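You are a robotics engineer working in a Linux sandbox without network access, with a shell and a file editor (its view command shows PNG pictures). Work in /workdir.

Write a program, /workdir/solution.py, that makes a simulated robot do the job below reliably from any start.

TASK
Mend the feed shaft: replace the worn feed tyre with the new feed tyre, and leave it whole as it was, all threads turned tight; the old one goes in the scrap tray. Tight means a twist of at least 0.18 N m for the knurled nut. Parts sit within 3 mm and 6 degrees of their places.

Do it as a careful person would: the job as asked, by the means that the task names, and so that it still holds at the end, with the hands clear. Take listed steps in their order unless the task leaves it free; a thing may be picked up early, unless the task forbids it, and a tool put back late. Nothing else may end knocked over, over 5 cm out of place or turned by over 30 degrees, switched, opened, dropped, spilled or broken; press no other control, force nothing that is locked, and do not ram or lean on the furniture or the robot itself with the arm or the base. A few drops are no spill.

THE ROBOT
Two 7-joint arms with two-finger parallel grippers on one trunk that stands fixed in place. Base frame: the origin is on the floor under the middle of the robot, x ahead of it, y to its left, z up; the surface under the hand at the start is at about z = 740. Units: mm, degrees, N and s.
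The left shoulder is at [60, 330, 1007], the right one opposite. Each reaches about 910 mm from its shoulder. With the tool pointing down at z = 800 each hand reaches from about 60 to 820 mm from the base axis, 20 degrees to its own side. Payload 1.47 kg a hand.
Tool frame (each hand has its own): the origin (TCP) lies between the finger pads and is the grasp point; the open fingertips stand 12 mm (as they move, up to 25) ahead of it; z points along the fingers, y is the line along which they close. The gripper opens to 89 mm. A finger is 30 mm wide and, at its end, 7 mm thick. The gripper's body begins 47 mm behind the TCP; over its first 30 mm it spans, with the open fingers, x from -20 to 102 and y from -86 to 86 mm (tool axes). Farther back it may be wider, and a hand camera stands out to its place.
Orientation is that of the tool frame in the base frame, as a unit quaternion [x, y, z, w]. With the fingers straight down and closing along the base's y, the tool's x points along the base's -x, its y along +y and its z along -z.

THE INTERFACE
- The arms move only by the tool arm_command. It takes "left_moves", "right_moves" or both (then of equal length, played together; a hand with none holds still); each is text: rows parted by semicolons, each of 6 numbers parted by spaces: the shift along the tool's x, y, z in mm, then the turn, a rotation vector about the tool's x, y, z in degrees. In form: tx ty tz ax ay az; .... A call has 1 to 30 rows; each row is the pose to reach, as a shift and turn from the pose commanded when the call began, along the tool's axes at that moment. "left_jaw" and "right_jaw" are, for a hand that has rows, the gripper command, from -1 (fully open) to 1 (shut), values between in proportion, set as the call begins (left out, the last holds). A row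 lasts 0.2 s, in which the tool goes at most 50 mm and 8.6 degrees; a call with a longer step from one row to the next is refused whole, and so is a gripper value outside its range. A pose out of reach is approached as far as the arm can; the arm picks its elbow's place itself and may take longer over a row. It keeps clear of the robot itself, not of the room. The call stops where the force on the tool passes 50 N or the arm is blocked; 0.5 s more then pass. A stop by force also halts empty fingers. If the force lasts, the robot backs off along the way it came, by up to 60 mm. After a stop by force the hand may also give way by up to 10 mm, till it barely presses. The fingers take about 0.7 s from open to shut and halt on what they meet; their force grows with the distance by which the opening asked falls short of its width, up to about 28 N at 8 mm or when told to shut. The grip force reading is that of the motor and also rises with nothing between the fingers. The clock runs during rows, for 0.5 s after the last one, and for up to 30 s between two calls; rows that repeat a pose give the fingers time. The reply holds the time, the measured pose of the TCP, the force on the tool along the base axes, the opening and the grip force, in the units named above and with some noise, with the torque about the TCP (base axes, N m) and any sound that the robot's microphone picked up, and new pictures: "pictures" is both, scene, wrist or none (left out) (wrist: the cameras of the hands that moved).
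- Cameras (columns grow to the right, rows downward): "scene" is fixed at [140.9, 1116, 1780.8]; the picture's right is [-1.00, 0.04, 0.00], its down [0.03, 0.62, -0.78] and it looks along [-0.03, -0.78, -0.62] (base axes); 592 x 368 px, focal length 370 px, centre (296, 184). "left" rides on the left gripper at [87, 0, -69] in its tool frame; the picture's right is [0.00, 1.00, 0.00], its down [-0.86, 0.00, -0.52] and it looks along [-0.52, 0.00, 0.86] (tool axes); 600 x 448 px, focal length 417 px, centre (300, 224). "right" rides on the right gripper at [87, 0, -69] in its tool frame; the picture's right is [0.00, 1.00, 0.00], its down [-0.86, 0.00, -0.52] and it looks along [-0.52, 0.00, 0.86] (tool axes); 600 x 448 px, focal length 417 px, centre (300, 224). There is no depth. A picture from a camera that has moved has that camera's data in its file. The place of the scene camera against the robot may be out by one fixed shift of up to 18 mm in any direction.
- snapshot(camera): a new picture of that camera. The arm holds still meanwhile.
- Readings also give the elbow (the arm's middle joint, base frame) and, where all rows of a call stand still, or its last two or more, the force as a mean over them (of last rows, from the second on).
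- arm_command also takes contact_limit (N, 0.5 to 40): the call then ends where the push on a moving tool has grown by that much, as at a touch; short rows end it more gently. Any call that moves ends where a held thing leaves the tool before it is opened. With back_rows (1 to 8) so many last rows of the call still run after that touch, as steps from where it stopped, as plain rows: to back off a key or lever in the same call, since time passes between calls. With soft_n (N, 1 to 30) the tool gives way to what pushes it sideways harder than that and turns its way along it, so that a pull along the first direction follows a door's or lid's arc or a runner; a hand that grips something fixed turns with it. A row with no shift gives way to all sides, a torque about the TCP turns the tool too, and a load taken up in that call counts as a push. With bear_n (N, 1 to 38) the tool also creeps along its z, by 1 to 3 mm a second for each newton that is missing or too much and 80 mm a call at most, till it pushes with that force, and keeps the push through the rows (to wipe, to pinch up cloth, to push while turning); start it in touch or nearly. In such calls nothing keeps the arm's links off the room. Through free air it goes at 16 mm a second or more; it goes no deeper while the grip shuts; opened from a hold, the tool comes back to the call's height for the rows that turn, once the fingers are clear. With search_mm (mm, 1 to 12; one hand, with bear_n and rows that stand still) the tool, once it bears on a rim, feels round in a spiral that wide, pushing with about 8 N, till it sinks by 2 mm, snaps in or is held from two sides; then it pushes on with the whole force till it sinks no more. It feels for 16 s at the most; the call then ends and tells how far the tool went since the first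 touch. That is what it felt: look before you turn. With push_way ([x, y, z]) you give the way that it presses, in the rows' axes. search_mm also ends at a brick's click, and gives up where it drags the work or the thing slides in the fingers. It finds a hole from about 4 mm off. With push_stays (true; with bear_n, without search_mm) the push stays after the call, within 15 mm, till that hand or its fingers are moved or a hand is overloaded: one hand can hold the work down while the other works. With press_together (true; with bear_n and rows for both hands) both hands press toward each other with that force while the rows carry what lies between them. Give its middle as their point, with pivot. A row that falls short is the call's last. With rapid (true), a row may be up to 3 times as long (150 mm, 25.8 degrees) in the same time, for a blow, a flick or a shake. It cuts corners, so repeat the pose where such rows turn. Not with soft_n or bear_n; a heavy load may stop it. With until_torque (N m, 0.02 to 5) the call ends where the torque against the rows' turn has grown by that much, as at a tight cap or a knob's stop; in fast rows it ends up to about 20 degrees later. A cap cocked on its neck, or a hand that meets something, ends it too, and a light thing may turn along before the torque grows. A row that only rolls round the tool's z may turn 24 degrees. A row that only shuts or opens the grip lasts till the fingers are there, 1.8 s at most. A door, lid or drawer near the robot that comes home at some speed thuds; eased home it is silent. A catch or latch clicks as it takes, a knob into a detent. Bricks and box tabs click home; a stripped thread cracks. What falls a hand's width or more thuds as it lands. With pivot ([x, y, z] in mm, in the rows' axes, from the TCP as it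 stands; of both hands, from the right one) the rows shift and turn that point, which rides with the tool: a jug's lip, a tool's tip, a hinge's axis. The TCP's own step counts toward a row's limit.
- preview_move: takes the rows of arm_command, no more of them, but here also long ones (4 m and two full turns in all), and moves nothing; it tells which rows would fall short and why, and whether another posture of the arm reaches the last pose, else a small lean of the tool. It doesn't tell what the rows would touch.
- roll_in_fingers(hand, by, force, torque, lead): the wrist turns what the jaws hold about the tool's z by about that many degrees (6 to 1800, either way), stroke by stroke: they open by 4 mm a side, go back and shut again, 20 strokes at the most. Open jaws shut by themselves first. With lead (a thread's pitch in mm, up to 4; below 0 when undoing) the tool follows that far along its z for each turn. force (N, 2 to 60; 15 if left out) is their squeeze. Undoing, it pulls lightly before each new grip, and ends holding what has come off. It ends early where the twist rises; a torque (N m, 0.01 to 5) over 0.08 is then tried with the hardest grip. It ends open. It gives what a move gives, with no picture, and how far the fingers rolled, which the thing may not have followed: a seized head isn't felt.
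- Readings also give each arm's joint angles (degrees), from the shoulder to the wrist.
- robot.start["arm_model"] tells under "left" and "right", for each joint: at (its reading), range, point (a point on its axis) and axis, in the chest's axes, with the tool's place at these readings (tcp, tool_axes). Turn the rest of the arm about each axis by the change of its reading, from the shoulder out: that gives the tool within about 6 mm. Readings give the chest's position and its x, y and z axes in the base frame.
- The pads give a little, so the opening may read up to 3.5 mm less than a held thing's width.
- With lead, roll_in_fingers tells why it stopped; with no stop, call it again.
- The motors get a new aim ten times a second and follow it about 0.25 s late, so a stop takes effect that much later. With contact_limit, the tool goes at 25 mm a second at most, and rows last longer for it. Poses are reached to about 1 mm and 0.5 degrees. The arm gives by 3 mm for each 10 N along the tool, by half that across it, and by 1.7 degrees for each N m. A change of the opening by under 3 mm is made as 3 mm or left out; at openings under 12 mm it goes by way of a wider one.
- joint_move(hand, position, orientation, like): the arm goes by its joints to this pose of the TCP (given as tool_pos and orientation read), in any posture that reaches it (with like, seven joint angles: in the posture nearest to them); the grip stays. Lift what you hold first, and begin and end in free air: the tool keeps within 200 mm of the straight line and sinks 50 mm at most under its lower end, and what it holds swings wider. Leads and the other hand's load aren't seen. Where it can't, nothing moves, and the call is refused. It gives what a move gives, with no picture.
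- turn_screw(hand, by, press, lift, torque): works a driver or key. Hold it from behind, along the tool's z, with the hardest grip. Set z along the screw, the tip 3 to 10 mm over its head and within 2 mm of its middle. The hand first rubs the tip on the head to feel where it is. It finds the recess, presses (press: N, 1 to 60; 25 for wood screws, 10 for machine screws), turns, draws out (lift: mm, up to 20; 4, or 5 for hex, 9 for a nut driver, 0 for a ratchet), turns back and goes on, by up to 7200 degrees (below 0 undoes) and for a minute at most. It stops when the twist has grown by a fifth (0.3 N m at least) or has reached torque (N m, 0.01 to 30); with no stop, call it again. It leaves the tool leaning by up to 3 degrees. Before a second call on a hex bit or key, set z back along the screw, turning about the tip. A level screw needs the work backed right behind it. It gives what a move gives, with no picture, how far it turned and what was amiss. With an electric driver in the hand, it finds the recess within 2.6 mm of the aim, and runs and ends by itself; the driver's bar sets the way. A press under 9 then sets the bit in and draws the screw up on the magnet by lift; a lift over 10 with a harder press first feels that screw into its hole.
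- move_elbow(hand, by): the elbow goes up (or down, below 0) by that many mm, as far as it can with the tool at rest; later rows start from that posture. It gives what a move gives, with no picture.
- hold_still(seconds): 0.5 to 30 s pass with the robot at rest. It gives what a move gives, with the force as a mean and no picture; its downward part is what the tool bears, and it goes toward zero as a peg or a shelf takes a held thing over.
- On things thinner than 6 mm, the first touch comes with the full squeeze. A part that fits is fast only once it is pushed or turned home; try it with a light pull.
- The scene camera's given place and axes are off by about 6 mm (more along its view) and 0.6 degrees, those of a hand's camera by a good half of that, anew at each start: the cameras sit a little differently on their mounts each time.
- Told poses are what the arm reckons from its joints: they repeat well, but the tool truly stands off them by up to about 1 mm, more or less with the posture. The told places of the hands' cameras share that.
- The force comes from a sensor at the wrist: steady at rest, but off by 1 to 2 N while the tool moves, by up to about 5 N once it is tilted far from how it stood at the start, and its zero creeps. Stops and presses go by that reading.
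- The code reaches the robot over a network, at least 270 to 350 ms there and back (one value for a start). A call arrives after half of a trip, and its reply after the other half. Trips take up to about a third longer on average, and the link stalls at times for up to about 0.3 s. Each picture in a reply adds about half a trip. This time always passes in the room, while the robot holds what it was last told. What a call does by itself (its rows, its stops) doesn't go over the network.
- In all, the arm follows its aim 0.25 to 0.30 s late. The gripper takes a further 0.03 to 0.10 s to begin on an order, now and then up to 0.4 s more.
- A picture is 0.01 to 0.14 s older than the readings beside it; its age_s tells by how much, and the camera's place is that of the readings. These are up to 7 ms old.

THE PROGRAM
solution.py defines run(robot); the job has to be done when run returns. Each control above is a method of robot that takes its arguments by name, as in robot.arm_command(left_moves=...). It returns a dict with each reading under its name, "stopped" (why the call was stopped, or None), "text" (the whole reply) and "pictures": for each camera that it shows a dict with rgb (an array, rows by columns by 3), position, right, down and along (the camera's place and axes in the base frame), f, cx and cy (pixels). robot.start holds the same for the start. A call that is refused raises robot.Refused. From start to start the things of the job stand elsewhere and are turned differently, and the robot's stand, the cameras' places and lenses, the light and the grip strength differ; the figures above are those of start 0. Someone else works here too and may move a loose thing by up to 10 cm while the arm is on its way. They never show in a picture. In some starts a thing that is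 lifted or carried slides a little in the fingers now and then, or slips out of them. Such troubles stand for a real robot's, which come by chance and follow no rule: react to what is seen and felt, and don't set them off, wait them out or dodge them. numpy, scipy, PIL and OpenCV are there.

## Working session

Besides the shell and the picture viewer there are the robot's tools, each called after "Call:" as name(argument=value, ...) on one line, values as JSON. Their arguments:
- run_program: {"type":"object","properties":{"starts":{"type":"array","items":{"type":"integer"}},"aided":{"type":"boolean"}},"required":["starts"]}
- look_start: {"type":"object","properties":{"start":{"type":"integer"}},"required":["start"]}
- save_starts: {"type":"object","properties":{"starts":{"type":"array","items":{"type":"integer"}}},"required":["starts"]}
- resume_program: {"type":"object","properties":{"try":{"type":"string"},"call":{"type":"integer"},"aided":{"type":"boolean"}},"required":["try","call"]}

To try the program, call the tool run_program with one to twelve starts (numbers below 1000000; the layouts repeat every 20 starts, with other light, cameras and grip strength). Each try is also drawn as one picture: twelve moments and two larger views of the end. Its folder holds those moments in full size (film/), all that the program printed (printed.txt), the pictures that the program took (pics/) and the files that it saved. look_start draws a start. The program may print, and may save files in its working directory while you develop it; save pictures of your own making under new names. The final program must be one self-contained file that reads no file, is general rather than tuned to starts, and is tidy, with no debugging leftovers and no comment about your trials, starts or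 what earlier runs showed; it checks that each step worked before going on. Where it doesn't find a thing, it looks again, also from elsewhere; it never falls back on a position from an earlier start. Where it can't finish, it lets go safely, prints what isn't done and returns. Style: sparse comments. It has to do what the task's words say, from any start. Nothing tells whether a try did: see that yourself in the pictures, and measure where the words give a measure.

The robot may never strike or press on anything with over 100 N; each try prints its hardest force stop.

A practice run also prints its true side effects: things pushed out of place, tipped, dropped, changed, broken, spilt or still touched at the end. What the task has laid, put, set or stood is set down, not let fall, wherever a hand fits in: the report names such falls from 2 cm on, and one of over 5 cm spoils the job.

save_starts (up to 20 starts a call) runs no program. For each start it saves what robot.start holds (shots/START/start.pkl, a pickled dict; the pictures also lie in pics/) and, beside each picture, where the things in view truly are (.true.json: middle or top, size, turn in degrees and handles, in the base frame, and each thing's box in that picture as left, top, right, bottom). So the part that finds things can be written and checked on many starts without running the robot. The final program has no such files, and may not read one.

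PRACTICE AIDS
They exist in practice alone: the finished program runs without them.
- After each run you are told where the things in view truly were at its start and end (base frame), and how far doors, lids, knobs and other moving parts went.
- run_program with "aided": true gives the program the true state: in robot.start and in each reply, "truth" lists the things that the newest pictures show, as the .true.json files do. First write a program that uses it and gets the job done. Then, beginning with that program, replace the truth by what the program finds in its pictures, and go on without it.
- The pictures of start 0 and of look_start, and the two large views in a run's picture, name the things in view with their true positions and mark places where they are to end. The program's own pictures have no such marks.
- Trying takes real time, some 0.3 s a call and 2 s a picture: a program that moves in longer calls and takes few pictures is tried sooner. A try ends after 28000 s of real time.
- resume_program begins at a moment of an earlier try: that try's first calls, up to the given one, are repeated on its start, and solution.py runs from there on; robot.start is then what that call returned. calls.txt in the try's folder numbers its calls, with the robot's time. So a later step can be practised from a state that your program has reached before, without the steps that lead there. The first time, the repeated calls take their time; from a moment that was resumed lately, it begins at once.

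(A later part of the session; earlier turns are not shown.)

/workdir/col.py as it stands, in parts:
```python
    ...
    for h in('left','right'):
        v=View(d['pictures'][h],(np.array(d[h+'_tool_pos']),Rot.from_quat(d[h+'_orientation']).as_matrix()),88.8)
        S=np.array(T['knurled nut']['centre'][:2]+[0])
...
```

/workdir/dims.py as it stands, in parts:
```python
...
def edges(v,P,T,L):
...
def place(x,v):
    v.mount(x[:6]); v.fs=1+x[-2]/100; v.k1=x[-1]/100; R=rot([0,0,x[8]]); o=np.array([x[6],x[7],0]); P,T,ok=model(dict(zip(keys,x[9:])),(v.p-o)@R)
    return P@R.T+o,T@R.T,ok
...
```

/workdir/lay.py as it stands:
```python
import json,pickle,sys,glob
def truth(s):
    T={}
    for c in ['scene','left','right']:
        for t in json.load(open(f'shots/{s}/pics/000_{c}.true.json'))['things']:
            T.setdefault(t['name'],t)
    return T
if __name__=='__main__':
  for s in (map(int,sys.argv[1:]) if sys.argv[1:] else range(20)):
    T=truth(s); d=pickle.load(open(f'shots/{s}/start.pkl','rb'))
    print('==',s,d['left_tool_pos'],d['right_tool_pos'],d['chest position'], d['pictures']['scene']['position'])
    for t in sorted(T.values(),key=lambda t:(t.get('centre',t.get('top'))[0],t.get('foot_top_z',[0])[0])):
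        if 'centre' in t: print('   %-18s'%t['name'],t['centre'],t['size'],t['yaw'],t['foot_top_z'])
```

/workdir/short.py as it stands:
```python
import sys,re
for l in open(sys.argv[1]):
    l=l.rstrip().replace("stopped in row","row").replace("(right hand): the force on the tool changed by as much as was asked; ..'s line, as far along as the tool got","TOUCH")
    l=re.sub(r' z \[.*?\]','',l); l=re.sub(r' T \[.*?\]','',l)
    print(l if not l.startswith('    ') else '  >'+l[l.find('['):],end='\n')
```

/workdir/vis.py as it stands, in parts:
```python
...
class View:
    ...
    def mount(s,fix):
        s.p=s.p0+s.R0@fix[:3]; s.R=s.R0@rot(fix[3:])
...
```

Call:
run_program(starts=[2,8])

```text
start 2: the program ran to its end; ended at 31 s after 16 calls; force stops 0; side effects: none; picture: runs/008_start2/film.png
truly, at the start (base frame, mm): drive gear middle [605.0, -10.0, 774.0], turned -90.0 degrees; new feed tyre middle [609.0, 192.0, 752.0], turned 118.0 degrees; long spacer middle [605.0, -10.0, 831.0], turned -90.0 degrees; guide disc middle [605.0, -10.0, 850.0], turned -90.0 degrees; brass bush middle [605.0, -10.0, 864.0], turned -90.0 degrees; knurled nut middle [605.0, -10.0, 879.0], turned -90.0 degrees; worn feed tyre middle [605.0, -10.0, 806.0], turned -90.0 degrees; scrap tray inside top [684.0, -182.0, 743.0], turned -88.0 degrees
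truly, at the end (base frame, mm): drive gear middle [605.0, -10.0, 774.0], turned -90.0 degrees; new feed tyre middle [609.0, 192.0, 752.0], turned 118.0 degrees; long spacer middle [605.0, -10.0, 831.0], turned -90.0 degrees; guide disc middle [605.0, -10.0, 850.0], turned -90.0 degrees; brass bush middle [605.0, -10.0, 864.0], turned -90.0 degrees; knurled nut middle [605.0, -10.0, 879.0], turned -90.0 degrees; worn feed tyre middle [605.0, -10.0, 806.0], turned -90.0 degrees; scrap tray inside top [684.0, -182.0, 743.0], turned -88.0 degrees; scrap tray middle [684.0, -182.0, 754.0], turned -88.0 degrees; shaft holder middle [605.0, -10.0, 813.0], turned -90.0 degrees
y [21.0, 21.0, 0.0] degrees about the base axes)', 'right hand would fall short': 'row 1 (row 1: the arm would meet the other arm; short by 66.0 mm and 0.0 degrees; no clear posture reaches the last pose from here; it does with the tool turned by [21.0, 21.0, 0.0] degrees about the base axes)', 'pictures': {}}
 t 4.4 p [ 299.9  449.8 1100. ] z [0.006, 0.004, -1.0] yaw 0.1 F [0.1, -0.1, 0.4] T [0.01, 0.01, 0.0] w 88.8 g 0.1 | 
(-10, 0) t 6.8 p [379.4 -19.8 989.7] z [0.004, -0.002, -1.0] yaw -10.0 F [0.0, 0.0, 0.2] T [0.0, 0.0, -0.01] w 88.8 g 0.1 | 
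      [59.5, -5.6, -14.7, 119.2, -1.8, 66.3, -124.4]
(-10, 30) t 8.9 p [379.8 -19.9 989.5] z [0.489, -0.086, -0.868] yaw -9.8 F [-0.1, -1.3, 0.0] T [0.16, 0.01, 0.05] w 88.8 g 0.1 | 
      [58.2, -14.2, -2.9, 134.0, -35.6, 52.5, -94.7]
(-25, 30) t 11.1 p [ 329.6 -160.1  919.6] z [0.455, -0.207, -0.866] yaw -24.8 F [-0.1, -1.8, -0.1] T [0.23, 0.01, 0.08] w 88.8 g 0.0 | 
      [53.5, -34.4, -5.0, 160.4, -41.1, 52.5, -80.6]
(-25, 30) t 13.0 p [ 329.2 -160.1  799.8] z [0.452, -0.211, -0.867] yaw -24.9 F [-0.1, -1.8, -0.2] T [0.24, -0.01, 0.09] w 88.8 g 0.1 | 
      [44.5, -10.6, -2.4, 163.5, -64.6, 31.0, -55.2]
(-10, 30) t 14.6 p [ 329.7 -119.7  800.1] z [0.491, -0.088, -0.867] yaw -10.0 F [0.0, -1.5, 0.0] T [0.19, 0.02, 0.07] w 88.8 g 0.0 | 
      [44.9, -8.0, -1.4, 161.2, -72.8, 25.1, -59.4]
(-10, 0) t 17.1 p [ 329.4  -59.7 1000.3] z [0.0, 0.002, -1.0] yaw -9.9 F [-0.2, 0.0, 0.1] T [0.01, -0.03, -0.01] w 88.8 g 0.0 | 
      [64.2, -19.1, -17.0, 129.8, -5.8, 68.5, -119.8]
(-40, 0) t 19.8 p [ 329.9 -300.1 1000.1] z [0.002, -0.001, -1.0] yaw -40.2 F [0.0, 0.1, 0.1] T [0.0, 0.0, 0.0] w 88.8 g 0.0 | 
      [41.6, -47.4, -26.3, 145.8, -19.5, 79.1, -112.9]
(-40, 0) t 22.2 p [ 329.2 -299.8  790. ] z [0.001, -0.003, -1.0] yaw -40.1 F [-0.2, 0.1, 0.0] T [-0.01, -0.04, 0.0] w 88.8 g 0.1 | 
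      [42.5, -21.1, -43.1, 167.6, -28.7, 31.3, -113.5]
(-60, -45) t 25.1 p [ 329.6 -300.2  790. ] z [-0.355, 0.612, -0.707] yaw -60.0 F [0.6, 2.2, 0.4] T [-0.28, 0.04, 0.17] w 88.8 g 0.1 | 
      [93.7, -25.6, -112.1, 145.6, 8.7, 58.1, -140.2]
(-120, -45) t 28.3 p [ 399.2 -299.6  790.2] z [0.347, 0.617, -0.706] yaw -119.7 F [0.8, 1.2, 0.5] T [-0.16, 0.13, -0.04] w 88.8 g 0.1 | 
      [72.3, -31.5, -89.2, 162.1, 54.9, 15.7, -132.3]
(-170, -45) t 31.3 p [ 399.3 -300.   790.2] z [0.698, 0.123, -0.706] yaw -170.1 F [0.4, -1.2, 0.0] T [0.13, 0.08, 0.06] w 88.8 g 0.1 | 
      [103.5, -89.7, -103.8, 172.6, 31.2, -86.0, -90.9]
T1 1798813932.85987

start 8: the program ran to its end; ended at 33 s after 16 calls; force stops 0; side effects: none; picture: runs/008_start8/film.png
truly, at the start (base frame, mm): drive gear middle [605.0, -10.0, 774.0], turned -90.0 degrees; new feed tyre middle [635.0, 157.0, 752.0], turned -97.0 degrees; long spacer middle [605.0, -10.0, 831.0], turned -90.0 degrees; guide disc middle [605.0, -10.0, 850.0], turned -90.0 degrees; brass bush middle [605.0, -10.0, 864.0], turned -90.0 degrees; knurled nut middle [605.0, -10.0, 879.0], turned -90.0 degrees; worn feed tyre middle [605.0, -10.0, 806.0], turned -90.0 degrees; scrap tray inside top [697.0, -170.0, 743.0], turned -85.0 degrees
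truly, at the end (base frame, mm): drive gear middle [605.0, -10.0, 774.0], turned -90.0 degrees; new feed tyre middle [635.0, 157.0, 752.0], turned -97.0 degrees; long spacer middle [605.0, -10.0, 831.0], turned -90.0 degrees; guide disc middle [605.0, -10.0, 850.0], turned -90.0 degrees; brass bush middle [605.0, -10.0, 864.0], turned -90.0 degrees; knurled nut middle [605.0, -10.0, 879.0], turned -90.0 degrees; worn feed tyre middle [605.0, -10.0, 806.0], turned -90.0 degrees; scrap tray inside top [697.0, -170.0, 743.0], turned -85.0 degrees; scrap tray middle [697.0, -170.0, 754.0], turned -85.0 degrees; shaft holder middle [605.0, -10.0, 813.0], turned -90.0 degrees
0, 11.0, 0.0] degrees about the base axes)', 'right hand would fall short': 'row 1 (row 1: the arm would meet the other arm; short by 17.0 mm and 0.0 degrees; no clear posture reaches the last pose from here; it does with the tool turned by [11.0, 11.0, 0.0] degrees about the base axes)', 'pictures': {}}
 t 4.3 p [ 300.   450.1 1099.4] z [0.002, -0.004, -1.0] yaw -0.0 F [-0.2, 0.0, -0.2] T [0.01, -0.02, 0.0] w 88.9 g 0.0 | 
(-10, 0) t 7.1 p [380.1 -20.2 989.9] z [0.004, -0.0, -1.0] yaw -10.1 F [0.2, 0.2, 0.1] T [-0.02, 0.03, 0.0] w 88.9 g 0.0 | 
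      [69.0, -6.1, -23.9, 119.3, -2.8, 66.2, -123.6]
(-10, 30) t 9.4 p [380.3 -19.6 989.8] z [0.493, -0.09, -0.866] yaw -10.0 F [-0.4, -0.4, -0.1] T [0.04, -0.05, 0.02] w 88.9 g 0.0 | 
      [67.1, -14.2, -11.0, 133.6, -38.2, 54.0, -92.6]
(-25, 30) t 11.7 p [ 329.4 -159.7  919.2] z [0.457, -0.213, -0.864] yaw -24.9 F [-0.1, -0.5, 0.1] T [0.06, 0.0, 0.02] w 88.9 g 0.1 | 
      [61.4, -34.4, -11.9, 159.6, -45.4, 55.7, -77.0]
(-25, 30) t 13.6 p [ 330.1 -160.2  799.1] z [0.452, -0.212, -0.867] yaw -24.8 F [-0.5, -0.6, 0.0] T [0.07, -0.06, 0.04] w 88.9 g 0.0 | 
      [54.3, -10.5, -12.3, 163.1, -66.3, 32.6, -54.2]
(-10, 30) t 15.3 p [ 329.6 -120.   799.6] z [0.49, -0.092, -0.867] yaw -10.3 F [-0.2, -0.1, -0.1] T [0.01, -0.04, 0.01] w 88.9 g 0.0 | 
      [54.9, -7.9, -11.2, 161.0, -73.6, 26.5, -58.7]
(-10, 0) t 17.8 p [ 330.   -59.8 1000.3] z [0.0, 0.004, -1.0] yaw -10.1 F [0.1, 0.1, 0.1] T [-0.01, 0.0, 0.0] w 88.9 g 0.1 | 
      [72.9, -20.2, -24.7, 129.7, -8.7, 68.8, -117.2]
(-40, 0) t 20.6 p [ 329.7 -300.1  999.3] z [0.004, -0.001, -1.0] yaw -39.8 F [0.1, 0.3, 0.2] T [-0.04, 0.01, 0.0] w 88.9 g 0.1 | 
      [49.1, -50.7, -31.4, 145.6, -24.2, 81.2, -108.3]
(-40, 0) t 23.1 p [ 330.  -299.8  789.7] z [-0.001, -0.002, -1.0] yaw -39.9 F [0.1, 0.1, 0.3] T [-0.02, 0.01, 0.01] w 88.9 g 0.0 | 
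      [52.5, -24.8, -55.1, 166.6, -37.8, 34.3, -107.4]
(-60, -45) t 26.1 p [ 330.4 -299.7  789.9] z [-0.353, 0.612, -0.708] yaw -60.0 F [0.6, 1.4, 0.2] T [-0.2, 0.04, 0.2] w 88.9 g 0.2 | 
      [86.0, -36.8, -106.1, 145.8, -4.4, 57.4, -129.0]
(-120, -45) t 29.4 p [ 399.9 -300.3  789.8] z [0.35, 0.613, -0.709] yaw -119.8 F [-0.1, 1.3, 0.2] T [-0.17, 0.0, -0.02] w 88.9 g 0.1 | 
      [69.9, -42.4, -94.9, 165.8, 18.9, 8.2, -106.3]
(-170, -45) t 32.4 p [ 399.8 -299.8  789.3] z [0.695, 0.12, -0.709] yaw -170.1 F [-0.6, -0.2, 0.1] T [0.0, -0.05, 0.0] w 88.9 g 0.0 | 
      [107.9, -71.1, -107.0, 174.5, 28.6, -77.4, -73.7]
T1 1798813934.1308918
```

```bash
cd /workdir; grep -h '^T[01]' runs/*start2/printed.txt runs/*start8/printed.txt; python3 short.py runs/*start2/printed.txt | cut -c1-600
```

```text
T0 1798813909.2921565
T1 1798813932.85987
T0 1798813909.4402406
T1 1798813934.1308918
T0 1798813909.2921565
[500, -100, 900] {'stopped': None, 'text': 'every row is in reach', 'every row is in reach': '', 'pictures': {}}
[567, 367, 770] {'stopped': None, 'text': 'right hand would fall short: row 1 (row 1: the arm would meet the other arm; short by 406.0 mm and 0.0 degrees; no clear posture reaches the last pose from here)', 'right hand would fall short': 'row 1 (row 1: the arm would meet the other arm; short by 406.0 mm and 0.0 degrees; no clear posture reaches the last pose from here)', 'pictures': {}}
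[500, -400, 800] {'stopped': None, 'text': 'right hand would fall short: row 1 (row 1: joint 7 at its end (1 is at the shoulder); short by 93.0 mm and 13.0 degrees; another posture of the arm reaches the last pose)', 'right hand would fall short': 'row 1 (row 1: joint 7 at its end (1 is at the shoulder); short by 93.0 mm and 13.0 degrees; another posture of the arm reaches the last pose)', 'pictures': {}}
[400, 100, 1100] {'stopped': None, 'text': 'right hand would fall short: row 1 (row 1: the arm would meet the other arm; short by 66.0 mm and 0.0 degrees; no clear posture reaches the last pose from here; it does with the tool turned by [21.0, 21.0, 0.0] degrees about the base axes)', 'right hand would fall short': 'row 1 (row 1: the arm would meet the other arm; short by 66.0 mm and 0.0 degrees; no clear posture reaches the last pose from here; it does with the tool turned by [21.0, 21.0, 0.0] degrees about the base axes)', 'pictures': {}}
 t 4.4 p [ 299.9  449.8 1100. ] yaw 0.1 F [0.1, -0.1, 0.4] w 88.8 g 0.1 |
(-10, 0) t 6.8 p [379.4 -19.8 989.7] yaw -10.0 F [0.0, 0.0, 0.2] w 88.8 g 0.1 |
  >[59.5, -5.6, -14.7, 119.2, -1.8, 66.3, -124.4]
(-10, 30) t 8.9 p [379.8 -19.9 989.5] yaw -9.8 F [-0.1, -1.3, 0.0] w 88.8 g 0.1 |
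  >[58.2, -14.2, -2.9, 134.0, -35.6, 52.5, -94.7]
(-25, 30) t 11.1 p [ 329.6 -160.1  919.6] yaw -24.8 F [-0.1, -1.8, -0.1] w 88.8 g 0.0 |
  >[53.5, -34.4, -5.0, 160.4, -41.1, 52.5, -80.6]
(-25, 30) t 13.0 p [ 329.2 -160.1  799.8] yaw -24.9 F [-0.1, -1.8, -0.2] w 88.8 g 0.1 |
  >[44.5, -10.6, -2.4, 163.5, -64.6, 31.0, -55.2]
(-10, 30) t 14.6 p [ 329.7 -119.7  800.1] yaw -10.0 F [0.0, -1.5, 0.0] w 88.8 g 0.0 |
  >[44.9, -8.0, -1.4, 161.2, -72.8, 25.1, -59.4]
(-10, 0) t 17.1 p [ 329.4  -59.7 1000.3] yaw -9.9 F [-0.2, 0.0, 0.1] w 88.8 g 0.0 |
  >[64.2, -19.1, -17.0, 129.8, -5.8, 68.5, -119.8]
(-40, 0) t 19.8 p [ 329.9 -300.1 1000.1] yaw -40.2 F [0.0, 0.1, 0.1] w 88.8 g 0.0 |
  >[41.6, -47.4, -26.3, 145.8, -19.5, 79.1, -112.9]
(-40, 0) t 22.2 p [ 329.2 -299.8  790. ] yaw -40.1 F [-0.2, 0.1, 0.0] w 88.8 g 0.1 |
  >[42.5, -21.1, -43.1, 167.6, -28.7, 31.3, -113.5]
(-60, -45) t 25.1 p [ 329.6 -300.2  790. ] yaw -60.0 F [0.6, 2.2, 0.4] w 88.8 g 0.1 |
  >[93.7, -25.6, -112.1, 145.6, 8.7, 58.1, -140.2]
(-120, -45) t 28.3 p [ 399.2 -299.6  790.2] yaw -119.7 F [0.8, 1.2, 0.5] w 88.8 g 0.1 |
  >[72.3, -31.5, -89.2, 162.1, 54.9, 15.7, -132.3]
(-170, -45) t 31.3 p [ 399.3 -300.   790.2] yaw -170.1 F [0.4, -1.2, 0.0] w 88.8 g 0.1 |
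  >[103.5, -89.7, -103.8, 172.6, 31.2, -86.0, -90.9]
T1 1798813932.85987
```

```bash
cd /workdir; mkdir -p src; cat > src/a_vision.py <<'E'
"""Mends the feed shaft: strips it down to the worn tyre, fits the new one and builds it up again."""
from functools import cached_property
from typing import NamedTuple

import cv2
import numpy as np

UP = np.array([0.0, 0.0, 1.0])
TABLE = 740.0
SHAFT_TOP = TABLE + 147.0
CRUISE = SHAFT_TOP + 55.0       # TCP height at which the fingers pass over the shaft
SUPPORTS = (0.0, 8.0, 22.0)     # table, parts board, holder plate
PITCH = 1.25
THREAD = 7.5
TIGHT = 0.27

# Hue, saturation and value ranges, with the table as white.
COLOURS = {
    "orange": ((9, 30), (0.6, 1.0), (0.2, 9.0)),
    "brass": ((30, 58), (0.55, 1.0), (0.15, 9.0)),
    "blue": ((212, 245), (0.42, 1.0), (0.1, 9.0)),
    "green": ((115, 172), (0.22, 1.0), (0.08, 9.0)),
    "brown": ((8, 42), (0.2, 0.58), (0.1, 0.72)),
    "red": ((-14, 9), (0.42, 1.0), (0.2, 9.0)),
    "slate": ((195, 230), (0.13, 0.38), (0.3, 0.95)),
    "table": ((-60, 300), (0.0, 0.085), (0.6, 1.4)),
}


class Setback(Exception):
    """A step went wrong and may be tried again."""


class GiveUp(Exception):
    """The job can't be finished."""


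def unit(v):
    return v / np.maximum(np.linalg.norm(v, axis=-1, keepdims=True), 1e-9)


def turn(degrees):
    return cv2.Rodrigues(np.radians(np.asarray(degrees, float)))[0]


def turn_of(matrix):
    return np.degrees(cv2.Rodrigues(matrix)[0].ravel())


def wrap(degrees):
    return (degrees + 180.0) % 360.0 - 180.0


def bearing(v):
    return np.degrees(np.arctan2(v[1], v[0]))


def apart(a, b):
    return np.hypot(a[0] - b[0], a[1] - b[1])


def grid(*axes):
    return np.stack(np.meshgrid(*axes, indexing="ij"), -1).reshape(-1, len(axes))


def span(half, step):
    return np.arange(-half, half + step / 2, step)


def finger_reach(width):
    """How far the fingertips stand ahead of the TCP at this opening."""
    return np.sqrt(55.0 ** 2 - (width / 2 - 8.9) ** 2) - 29.8


def finger_boxes(width):
    """The finger on the tool's +y side, as boxes in the tool frame."""
    tip, y = finger_reach(width), width / 2
    return [np.array(box) for box in (([-15, y, -47], [15, y + 7, tip]),
                                      ([-15, y, -47], [15, y + 13, tip - 18]),
                                      ([-20, y, -77], [20, y + 41, tip - 50]))]


def behind_box(points, eye, low, high):
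    way = eye - points + 1e-9
    a, b = (low - points) / way, (high - points) / way
    return np.maximum(np.minimum(a, b).max(1), 0) < np.minimum(np.maximum(a, b).min(1), 1)


def behind_cylinder(points, eye, radius, bottom, top):
    way = eye - points + 1e-9
    a, b = (bottom - points[:, 2]) / way[:, 2], (top - points[:, 2]) / way[:, 2]
    first, last = np.maximum(np.minimum(a, b), 0), np.minimum(np.maximum(a, b), 1)
    nearest = np.clip(-(points * way)[:, :2].sum(1) / (way[:, :2] ** 2).sum(1), first, last)
    return (first < last) & (np.linalg.norm((points + nearest[:, None] * way)[:, :2], axis=1) < radius)


class Frame(NamedTuple):
    """A place and an orientation."""
    p: np.ndarray
    R: np.ndarray = np.eye(3)

    def out(self, points):
        return points @ self.R.T + self.p

    def into(self, points):
        return (points - self.p) @ self.R

    def carry(self, other):
        return Frame(self.out(other.p), self.R @ other.R)

    def holds(self, other):
        return Frame(self.into(other.p), self.R.T @ other.R)

    @property
    def lean(self):
        return np.degrees(np.arccos(np.clip(self.R[2, 2], -1, 1)))


class Body:
    """Coaxial cylinders (radius, bottom, top), further circles (radius, z) and a block under them.

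    Covers are cylinders that only hide things.
    """

    def __init__(self, solids=(), circles=(), block=None, covers=()):
        self.solids, self.circles, self.block, self.covers = list(solids), list(circles), block, list(covers)

    def shows(self, points, eye):
        seen = np.ones(len(points), bool)
        for radius, bottom, top in self.solids + self.covers:
            seen &= ~behind_cylinder(points, eye, radius - 0.15, bottom + 0.15, top - 0.15)
        if self.block:
            x, y, z = self.block
            seen &= ~behind_box(points, eye, np.array([-x, -y, 0]) + 0.1, np.array([x, y, z]) - 0.1)
        return seen

    def outline(self, view, pose):
        """Points on the edges that the camera sees, and the edges' directions."""
        eye = pose.into(view.eye.p)
        points, ways, lines = [], [], []
        for radius, z in self.circles + [(r, z) for r, *ends in self.solids for z in ends]:
            a = np.linspace(0, 2 * np.pi, int(28 + 1.5 * radius), endpoint=False)
            points.append(np.c_[radius * np.cos(a), radius * np.sin(a), np.full_like(a, z)])
            ways.append(np.c_[-np.sin(a), np.cos(a), np.zeros_like(a)])
        for radius, bottom, top in self.solids:
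            for side in (1, -1):
                a = np.arctan2(eye[1], eye[0]) + side * np.arccos(min(1, radius / (np.hypot(*eye[:2]) + 1e-6)))
                rim = radius * np.array([np.cos(a), np.sin(a), 0])
                lines.append((rim + bottom * UP, rim + top * UP, 2.5))
        if self.block:
            corners = np.array([[1, 1, 1], [-1, 1, 1], [-1, -1, 1], [1, -1, 1]]) * self.block
            lines += [(corners[i], corners[i - 1], 3.0) for i in range(4)]
        for a, b, step in lines:
            n = int(np.linalg.norm(b - a) / step) + 1
            points.append(a + np.outer((np.arange(n) + 0.5) / n, b - a))
            ways.append(np.tile(unit(b - a), (n, 1)))
        points, ways = np.vstack(points), np.vstack(ways)
        seen = self.shows(points, eye) & view.sees(pose.out(points))
        return pose.out(points[seen]), ways[seen] @ pose.R.T


class Part(Body):
    """A ring of the stack, about its middle. seat is that middle's height on the shaft."""

    def __init__(self, name, colour, radius, height, seat, width, bore=4.45, hub=0.0, collar=None, spare=2.0):
        top = height / 2
        solids = [(radius, -top, top)]
        if collar:
            solids = [(collar[0], -top, collar[1] - top), (radius, collar[1] - top, top)]
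        super().__init__(solids, [(r, z) for r in (bore, hub) if r for z in (-top, top)])
        self.name, self.colour, self.radius, self.height = name, colour, radius, height
        self.seat, self.width, self.collar = TABLE + seat, width, collar
        self.face = (max(bore, hub) + radius) / 2
        # Tyres sit deeper than the fingers are long, so the hand leans to let the shaft pass its body.
        self.tilt = 30.0 if hub else 0.0
        self.spare = spare

    def depth(self, R):
        """How far the lowest point lies under the middle."""
        return max(r * np.hypot(R[0, 2], R[1, 2]) - z * R[2, 2] for r, *ends in self.solids for z in ends)

    def coloured(self, view, pose):
        """The share of its visible surface that has its colour."""
        a = np.linspace(0, 2 * np.pi, 24, endpoint=False)
        _, bottom, top = self.solids[-1]
        rings = [(self.face, top), (self.face, bottom), (self.radius, bottom + 3), (self.radius, top - 3)]
        points = np.vstack([np.c_[r * np.cos(a), r * np.sin(a), np.full_like(a, z)] for r, z in rings])
        points = pose.out(points[self.shows(points, pose.into(view.eye.p))])
        points = points[view.sees(points)]
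        return view.sample(view.mask(self.colour), view.project(points)[None]).mean() if len(points) else 0.0


NUT = Part("knurled nut", "steel", 15.0, 15.0, 139.5, 28.0, bore=4.3, collar=(7.5, 5.0))
BUSH = Part("brass bush", "brass", 11.0, 15.0, 124.5, 20.4)
DISC = Part("guide disc", "orange", 18.0, 13.0, 110.5, 33.4, spare=1.7)
SPACER = Part("long spacer", "blue", 9.0, 26.0, 91.0, 16.4, spare=6.0)
WORN = Part("worn feed tyre", "brown", 19.8, 24.0, 66.0, 38.0, hub=12.0, spare=2.5)
NEW = Part("new feed tyre", "green", 20.0, 24.0, 66.0, 38.8, hub=12.0, spare=2.5)
PLATE = (44.45, 54.6, 21.7)
TRAY = Body(block=(59.5, 59.5, 28.0))


def holder_body(stack, with_parts=False):
    """The holder about the middle of its foot. The parts on it have play, so they mostly just hide it."""
    parts = [(r, a + part.seat - TABLE, b + part.seat - TABLE) for part in stack for r, a, b in part.solids]
    fixed = [(23.0, 22.0, 40.0), (9.0, 40.0, 54.0)]
    if with_parts:
        return Body(parts, block=PLATE, covers=fixed)
    return Body([(4.0, 40.0, 145.0)], [(3.0, 147.0)], PLATE, fixed + parts)


class View:
    """A hand camera's picture, with the camera's mount corrected."""

    def __init__(self, picture, tool, width, mount, white=None):
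        self.tool, self.width, self.f = tool, width, picture["f"]
        self.centre = np.array([picture["cx"], picture["cy"]]) - 0.5
        u, _, vt = np.linalg.svd(np.array([picture[k] for k in ("right", "down", "along")], float).T)
        self.told = Frame(np.array(picture["position"], float), u @ vt)
        self.remount(mount)
        image = cv2.GaussianBlur(picture["rgb"].astype(np.float32), (0, 0), 0.7)
        pixels = image[::4, ::4].reshape(-1, 3)
        bright = pixels.max(1)
        plain = (pixels.min(1) > 0.75 * bright) & (bright > np.percentile(bright, 40))
        table = np.median(pixels[plain] if plain.any() else pixels, 0)
        self.white = table / table.mean() if white is None else white
        self.image = (image / (self.white * table.mean())).astype(np.float32)
        self.masks = {}

    def remount(self, mount):
        self.eye = self.told.carry(Frame(mount[:3], turn(mount[3:])))

    def project(self, points):
        q = self.eye.into(points)
        return self.centre + self.f * q[..., :2] / np.maximum(q[..., 2:], 1)

    def at_height(self, pixels, z):
        flat = (np.asarray(pixels, float) - self.centre) / self.f
        way = np.concatenate([flat, np.ones_like(flat[..., :1])], -1) @ self.eye.R.T
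        return self.eye.p + way * (z - self.eye.p[2]) / np.minimum(way[..., 2:], -1e-6)

    @staticmethod
    def sample(image, pixels):
        pixels = pixels.astype(np.float32)
        return cv2.remap(image, pixels[..., 0], pixels[..., 1], cv2.INTER_LINEAR, borderMode=cv2.BORDER_REPLICATE)

    def sees(self, points, margin=1.2):
        """Which points lie in the picture and not behind a finger."""
        pixels = self.project(points)
        seen = ((pixels > 4) & (pixels < np.array(self.image.shape[1::-1]) - 5)).all(1)
        points, eye = self.tool.into(points), self.tool.into(self.eye.p)
        for side in ([1, 1, 1], [1, -1, 1]):
            for low, high in finger_boxes(self.width):
                seen &= ~behind_box(points * side, eye * side, low - margin, high + margin)
        return seen

    def normals(self, points, ways):
        pixels = self.project(points)
        along = unit(self.project(points + 0.2 * ways) - pixels)
        return pixels, along[:, ::-1] * [1, -1]

    @cached_property
    def tensor(self):
        gx, gy = (cv2.Sobel(self.image, cv2.CV_32F, *d, scale=0.125) for d in ((1, 0), (0, 1)))
        return cv2.GaussianBlur(np.dstack([(a * b).sum(2) for a, b in ((gx, gx), (gx, gy), (gy, gy))]), (0, 0), 0.8)

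    @cached_property
    def hsv(self):
        hsv = cv2.cvtColor(cv2.GaussianBlur(self.image, (0, 0), 0.8), cv2.COLOR_RGB2HSV)
        hsv[..., 0] = (hsv[..., 0] + 60) % 360 - 60
        return hsv

    def mask(self, colour):
        if colour not in self.masks:
            if colour == "steel":
                found = self.steel()
            else:
                low, high = np.array(COLOURS[colour]).T
                found = ((self.hsv >= low) & (self.hsv <= high)).all(2)
            self.masks[colour] = found.astype(np.float32)
        return self.masks[colour]

    def steel(self):
        """Grey that is bluer than the table around it, or clearly lighter or darker."""
        small = np.clip(self.image[::4, ::4] * 150, 0, 255).astype(np.uint8)
        around = cv2.resize(cv2.medianBlur(small, 41), self.image.shape[1::-1]) / 150.0 + 0.01
        ratio = cv2.GaussianBlur(self.image, (0, 0), 1.5) / around
        level = ratio.mean(2)
        odd = (ratio[..., 2] - ratio[..., 0] > 0.025 * level) | (abs(level - 1) > 0.25)
        return odd & (self.hsv[..., 1] < 0.16) & (self.hsv[..., 2] > 0.2)

    def blobs(self, colour, z):
        """Patches of a colour, as their outlines and areas on the level z."""
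        mask = cv2.morphologyEx(self.mask(colour).astype(np.uint8), cv2.MORPH_CLOSE, np.ones((3, 3), np.uint8))
        mask = cv2.morphologyEx(mask, cv2.MORPH_OPEN, np.ones((3, 3), np.uint8))
        for contour in cv2.findContours(mask, cv2.RETR_EXTERNAL, cv2.CHAIN_APPROX_SIMPLE)[0]:
            hull = self.at_height(cv2.convexHull(contour)[:, 0], z)[:, :2].astype(np.float32)
            if len(hull) > 2 and 100 < hull[:, 0].mean() < 1000 and abs(hull[:, 1].mean()) < 800:
                yield hull, cv2.contourArea(hull)


def edge_match(body, view, pose, shifts=np.zeros((1, 3))):
    """How well the picture's edges follow the body's outline, 0 to 1, for each shift of the pose."""
    points, ways = body.outline(view, pose)
    if len(points) < 25:
        return np.zeros(len(shifts))
    nx, ny = view.normals(points, ways)[1].T
    xx, xy, yy = np.moveaxis(view.sample(view.tensor, view.project(points + shifts[:, None])), -1, 0)
    across = np.maximum(nx * nx * xx + 2 * nx * ny * xy + ny * ny * yy, 0)
    along = np.maximum(xx + yy - across, 0)
    return np.tanh(np.maximum(np.sqrt(across) - 2 * np.sqrt(along), 0) / 0.025).mean(1)


def best_match(body, view, poses, shifts):
    """The best shift of each pose, best first, as (match, pose)."""
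    found = []
    for pose in poses:
        match = edge_match(body, view, pose, shifts)
        found.append((match.max(), Frame(pose.p + shifts[match.argmax()], pose.R)))
    return sorted(found, key=lambda item: -item[0])


def nearest_edges(view, points, ways, window):
    """For each point the offset to the picture's edge along its normal, that normal and a weight."""
    pixels, normals = view.normals(points, ways)
    steps = span(np.ceil(window) + 1, 0.5)
    line = pixels[:, None] + steps[:, None] * normals[:, None]
    profile = sum(view.sample(view.image, line + k * normals[:, None, ::-1] * [1, -1]) for k in (-1, 0, 1)) / 3
    slope = np.linalg.norm(profile[:, 2:] - profile[:, :-2], axis=2)
    before, here, after, steps = slope[:, :-2], slope[:, 1:-1], slope[:, 2:], steps[2:-2]
    merit = (here > before) * (here >= after) * np.sqrt(here) * np.exp(-0.5 * (steps / (0.6 * window)) ** 2)
    at = np.arange(len(points)), merit.argmax(1)
    fine = 0.25 * (before[at] - after[at]) / np.minimum(before[at] - 2 * here[at] + after[at], -1e-9)
    weights = np.clip((here[at] - 0.015) / 0.06, 0, 1) * (merit[at] > 0)
    return steps[at[1]] + np.clip(fine, -0.5, 0.5), normals, weights


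def refine(body, views, pose, slack, axes=np.eye(3), windows=(4, 3, 2, 2), mount=None):
    """Fits a pose to the edges. slack: how far it may shift along and turn about the axes.

    A given mount of the camera is fitted along with it, in place.
    """
    slack = np.r_[slack, (4, 4, 8, 0.6, 0.6, 0.6) if mount is not None else np.zeros(6)] + 1e-6
    moved = np.r_[np.zeros(6), mount if mount is not None else np.zeros(6)]
    for window in windows:
        rows, offsets, weights = [], [], []
        for view in views:
            points, ways = body.outline(view, pose)
            if len(points) < 12:
                continue
            offset, normals, weight = nearest_edges(view, points, ways, window)
            q = view.eye.into(points)
            slope = np.c_[normals, -(normals * q[:, :2]).sum(1) / q[:, 2]] * (view.f / q[:, 2:])
            pull = slope @ view.eye.R.T
            rows.append(np.c_[pull @ axes, np.radians(np.cross(points - pose.p, pull)) @ axes,
                              -slope, -np.radians(np.cross(q, slope))])
            offsets.append(offset)
            weights.append(weight)
        if not rows:
            break
        rows, offsets, weights = np.vstack(rows), np.concatenate(offsets), np.concatenate(weights)
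        step = np.zeros(12)
        for scale in window * np.array([2, 0.6, 0.4, 0.3, 0.25, 0.25]):
            w = weights / (1 + ((rows @ step - offsets) / scale) ** 2) / window ** 2
            step = np.linalg.solve(rows.T * w @ rows + np.diag(slack ** -2), rows.T * w @ offsets - moved / slack ** 2)
        moved += step
        pose = Frame(pose.p + axes @ step[:3], turn(axes @ step[3:6]) @ pose.R)
        if mount is not None:
            mount[:] = moved[6:]
            for view in views:
                view.remount(mount)
    return pose


def find_block(body, view, colour, least):
    """Finds the holder's plate or the tray by colour and size."""
    x, y, z = body.block
    found = []
    for hull, area in view.blobs(colour, TABLE + z):
        if 0.55 < area / (4 * x * y) < 1.8:
            middle, _, angle = cv2.minAreaRect(hull)
            poses = [Frame(np.array([*middle, TABLE]), turn(UP * (angle + quarter + off)))
                     for quarter in (0, 90) for off in span(9, 3)]
            pose = best_match(body, view, poses, grid(span(20, 2), span(20, 2), [0]))[0][1]
            pose = refine(body, [view], pose, (5, 5, 4, 0, 0, 5))
            found.append((edge_match(body, view, pose)[0], pose))
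    match, pose = max(found, key=lambda item: item[0], default=(0, None))
    return pose if match > least else None


def likeness(part, view, pose):
    return edge_match(part, view, pose)[0] * min(1.0, 0.3 + 1.2 * part.coloured(view, pose))


def fit_loose(part, view, pose):
    """Refines a loose part's pose; one that stands or lies on the table is fitted as just that."""
    pose = refine(part, [view], pose, (5, 5, 4, 12, 12, 12), windows=(4, 3, 3, 2, 2))
    axis = pose.R[:, 2]
    if not part.collar and axis[2] < 0:
        axis = -axis
    lean = np.degrees(np.arccos(np.clip(axis[2], -1, 1)))
    flat = 90.0 * round(lean / 90)
    R = turn(UP * bearing(axis)) @ turn([0, flat if abs(lean - flat) < 7 else lean, 0])
    if abs(lean - flat) >= 7:
        return Frame(pose.p, R)
    rest = TABLE + part.depth(R)
    if abs(pose.p[2] - rest) > 4.5:
        return refine(part, [view], Frame(pose.p, R), (3, 3, 3, 0, 0, 5), windows=(2, 2))
    return refine(part, [view], Frame(view.at_height(view.project(pose.p), rest), R), (3, 3, 0, 0, 0, 5), windows=(2, 2))


def part_at(part, view, pixel):
    """Tries the ways in which the part may rest where this pixel looks."""
    leans = [(0, 0)] + [(22, a) for a in range(0, 360, 60)]
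    leans += [(90, a) for a in range(0, 360 if part.collar else 180, 15)] + [(180, 0)] * bool(part.collar)
    poses = []
    for lean, heading in leans:
        R = turn(UP * heading) @ turn([0, lean, 0])
        poses += [Frame(view.at_height(pixel, TABLE + z + part.depth(R)), R) for z in SUPPORTS]
    best = best_match(part, view, poses, grid(span(9, 1.5), span(9, 1.5), [0]))[:6]
    poses = [fit_loose(part, view, pose) for _, pose in best]
    return max(((likeness(part, view, pose), pose) for pose in poses), key=lambda item: item[0])


def find_part(part, view, expected=None):
    """The pose of a loose part in this picture, or None."""
    if expected is not None:
        pose = fit_loose(part, view, best_match(part, view, [expected], grid(span(8, 1), span(8, 1), [0]))[0][1])
        if likeness(part, view, pose) > (0.5 if part is NUT else 0.62):
            return pose
    found, z = [], TABLE + part.height / 2
    for hull, area in view.blobs(part.colour, z):
        if 0.4 < area / (np.pi * part.radius ** 2) < 6:
            found.append(part_at(part, view, view.project(np.array([*cv2.minAreaRect(hull)[0], z]))))
    score, pose = max(found, key=lambda item: item[0], default=(0, None))
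    return pose if score > 0.45 else None


def find_in_hand(part, view, grip):
    """Where the part now sits in the tool frame, given where it last sat, and how sure that is."""
    axes, pose = view.tool.R, view.tool.carry(grip)
    poses = [Frame(pose.p, turn(axes[:, 1] * a) @ pose.R) for a in span(24, 6)]
    shifts = grid(span(12, 0.75), [0], span(12, 0.75)) @ axes.T
    starts = [pose] + [start for _, start in best_match(part, view, poses, shifts)[:3]]
    fits = [refine(part, [view], start, (4, 0.5, 4, 0.5, 8, 0), axes, (4, 3, 3, 2, 2, 2)) for start in starts]
    scores = [edge_match(part, view, fit)[0] for fit in fits]
    best = 0 if scores[0] > max(scores) - 0.03 else int(np.argmax(scores))
    return view.tool.holds(fits[best]), scores[best]


def gap_on_shaft(part, view, holder):
    """How far over its seat the part sits on the shaft; None if it isn't seen there."""
    body = Body(part.solids, part.circles if part is NUT else part.circles[2:], covers=[(4.2, -200, SHAFT_TOP - part.seat)] * (part is not NUT))
    seat = Frame(np.array([*holder.p[:2], part.seat]))
    pose = best_match(body, view, [seat], grid([0], [0], np.arange(-2, 17, 0.5)))[0][1]
    play = 0.0 if part is NUT else 0.2
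    pose = refine(body, [view], pose, (play, play, 2, 0, 0, 0), windows=(3, 2, 2))
    print("   gap", part.name, round(pose.p[2] - part.seat, 2), round(edge_match(body, view, pose)[0], 2), round(part.coloured(view, pose), 2))
    seen = edge_match(body, view, pose)[0] > 0.42 and (part is NUT or part.coloured(view, pose) > 0.35)
    return pose.p[2] - part.seat if seen else None
E
cat > t1.py <<'E'
import sys,pickle,time; sys.path.insert(0,'src')
from a_vision import *
from scipy.spatial.transform import Rotation as Rot
from lay import truth
np.set_printoptions(suppress=True,linewidth=200,precision=1)
import a_vision
for s in range(20):
    d=pickle.load(open(f'shots/{s}/start.pkl','rb')); T=truth(s); out=''
    for h in('right','left'):
        v=View(d['pictures'][h],Frame(np.array(d[h+'_tool_pos']),Rot.from_quat(d[h+'_orientation']).as_matrix()),88.8,np.zeros(6))
        t0=time.time(); B=holder_body([WORN,SPACER,DISC,BUSH,NUT],True)
        H=find_block(B,v,'slate',0); Y=find_block(TRAY,v,'red',0); N=find_part(NEW,v)
        out+=' || H '+(f"{H.p-[*T['knurled nut']['centre'][:2],740]} {wrap(2*bearing(H.R[:,0]))/2:.0f} {edge_match(B,v,H)[0]:.2f}" if H else '-')
        out+=' Y '+(f"{(Y.p-T.get('scrap tray',T.get('scrap tray inside',{'centre':[0,0,0]})).get('centre',[0,0,0]))[:2].round()} {edge_match(TRAY,v,Y)[0]:.2f}" if Y else '-')
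        out+=' N '+(f"{N.p-T['new feed tyre']['centre']} {N.lean:.0f} {likeness(NEW,v,N):.2f}" if N else '-')
    print(s,out,'%.1fs'%(time.time()-t0))
E
python3 t1.py
```

```text
0  || H [-3.8  0.7  4.6] -0 0.86 Y [0. 1.] 0.96 N - || H [ 4.5 -3.5 -3.3] 0 0.79 Y [ 4. 13.] 0.84 N [ 0.9 -5.8 -0. ] 0 0.97 0.5s
1  || H [ 3.9 -0.1  3.6] -0 0.79 Y [ 6. -3.] 0.95 N - || H [ 3.1  2.6 -2.9] -1 0.73 Y [1. 4.] 0.93 N [ 4.3  2.  -0. ] 0 0.97 0.5s
2  || H [1.7 4.2 1.1] -0 0.74 Y [ 687. -179.] 0.94 N [-12.1  -7.9  19.7] 0 0.95 || H [ 4.8 -2.5 -3. ] 0 0.74 Y [ 687. -183.] 0.82 N [ 2.3 -2.4 -0. ] 0 0.91 0.6s
3  || H [0.9 3.6 2.4] 0 0.78 Y [ 658. -192.] 0.95 N [-2.9  1.5  7. ] 0 0.97 || H [ 0.  -3.5 -3.3] 0 0.77 Y [ 652. -197.] 0.77 N [-4.7 -3.6  5.3] 0 0.92 0.5s
4  || H [ 1.  -1.4 -0.7] -1 0.81 Y [ 669. -214.] 0.95 N [ 1.5 -2.1 -0. ] 0 0.97 || H [-1.7 -0.7 -4.4] -1 0.77 Y - N [-2.  -1.9 -0. ] 0 0.96 0.5s
5  || H [-5.8 -2.  -1.1] 0 0.79 Y [-5. -1.] 0.95 N - || H [ 5.8 -0.8  0. ] -0 0.76 Y [ 5. -1.] 0.95 N [ 6.  -0.3  0. ] 0 0.97 0.5s
6  || H [ 1.8  1.8 -4.8] 0 0.76 Y [ 684. -277.] 0.93 N [-1.8 -1.5 -0. ] 0 0.95 || H [ 1.5  2.  -0.5] 0 0.70 Y [ 687. -274.] 0.92 N [-3.9  2.2  6.3] 0 0.94 0.5s
7  || H [ 6.   3.6 -1.2] -0 0.81 Y [7. 0.] 0.94 N - || H [-1.7  0.3  2.5] 0 0.80 Y [ 1. 28.] 0.53 N [-1.8  0.6  0. ] 0 0.97 0.5s
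8  || H [-1.  -1.   4.3] -1 0.79 Y [ 699. -174.] 0.95 N [-6.  -6.4 11.1] 0 0.92 || H [ 3.5 -1.6 -4.6] 0 0.77 Y [ 696. -165.] 0.91 N [ 0.3 -1.8 -0. ] 0 0.95 0.5s
9  || H [-1.3  0.8 -0.1] -0 0.72 Y [ 582. -167.] 0.95 N [-2.1  0.6 -0. ] 0 0.96 || H [-1.   2.2 -3.5] 0 0.79 Y [ 580. -164.] 0.95 N [-4.3  1.1 -0. ] 0 0.97 0.5s
10  || H [ 329.5 -107.4   -0.7] -89 0.79 Y [ 735. -288.] 0.92 N [-5.8 -8.3 11. ] 0 0.93 || H [ 1.4 -0.7  2.8] 0 0.89 Y - N [-1.8 -0.7  6.4] 0 0.97 0.4s
11  || H [ 0.8 -2.6  3.8] 0 0.82 Y [ 6. -3.] 0.96 N [ 2.8 -0.   0. ] 0 0.98 || H [0.5 2.3 0. ] -0 0.77 Y [1. 2.] 0.93 N [0.7 3.  0. ] 0 0.97 0.5s
12  || H [ 1.2  3.7 -7.5] 0 0.79 Y [-0.  4.] 0.95 N [-3.1 -2.  -0. ] 0 0.97 || H [-1.1  3.2 -2.7] -0 0.75 Y [-2.  4.] 0.94 N [-2.5  3.   0. ] 0 0.98 0.5s
13  || H [-0.5  2.4  1.8] 0 0.81 Y [-0.  0.] 0.94 N [-5.  -3.7 12.2] 0 0.98 || H [ 9.5 -6.6  0.8] -0 0.70 Y [10. -9.] 0.94 N [10.  -6.3  0. ] 0 0.94 0.5s
14  || H [0.7 2.6 2.2] 0 0.76 Y [ 633. -162.] 0.95 N [-4.3 -3.3 10.4] 0 0.97 || H [-0.7 -6.1 -2.1] 0 0.77 Y [ 629. -169.] 0.85 N [-2.3 -6.4 -0. ] 0 0.97 0.5s
15  || H [285.6 -85.4   0.8] -83 0.80 Y [3. 3.] 0.95 N [ 4.6  7.  -0. ] 0 0.95 || H [-5.4  0.5  4.2] -0 0.82 Y - N [-2.1 -0.5  0. ] 0 0.98 0.4s
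16  || H [ 310.2 -106.7    1.7] -89 0.84 Y [ 700. -180.] 0.93 N [-9.3 -7.  15.4] 15 0.92 || H [-1.5  1.7  1.3] 0 0.76 Y [ 701. -178.] 0.92 N [-5.5  2.7  5.5] 0 0.95 0.5s
17  || H [-7.2 -5.3  0.9] 0 0.80 Y [-7. -5.] 0.96 N - || H [-6.5 -1.5  4.4] 0 0.77 Y [-4. -4.] 0.78 N [-4.6 -0.5  0. ] 0 0.98 0.5s
18  || H [8.  1.6 2.1] 0 0.84 Y [8. 1.] 0.93 N - || H [ 2.2 -0.9  1.5] -0 0.83 Y - N [ 3.3 -0.1  0. ] 0 0.97 0.4s
19  || H [-0.1  4.2  0. ] -0 0.81 Y [-1.  5.] 0.95 N - || H [ 4.2  3.3 -3. ] -0 0.81 Y [ 6. 15.] 0.77 N [-4.6 -0.2  8.3] 17 0.91 0.5s
```

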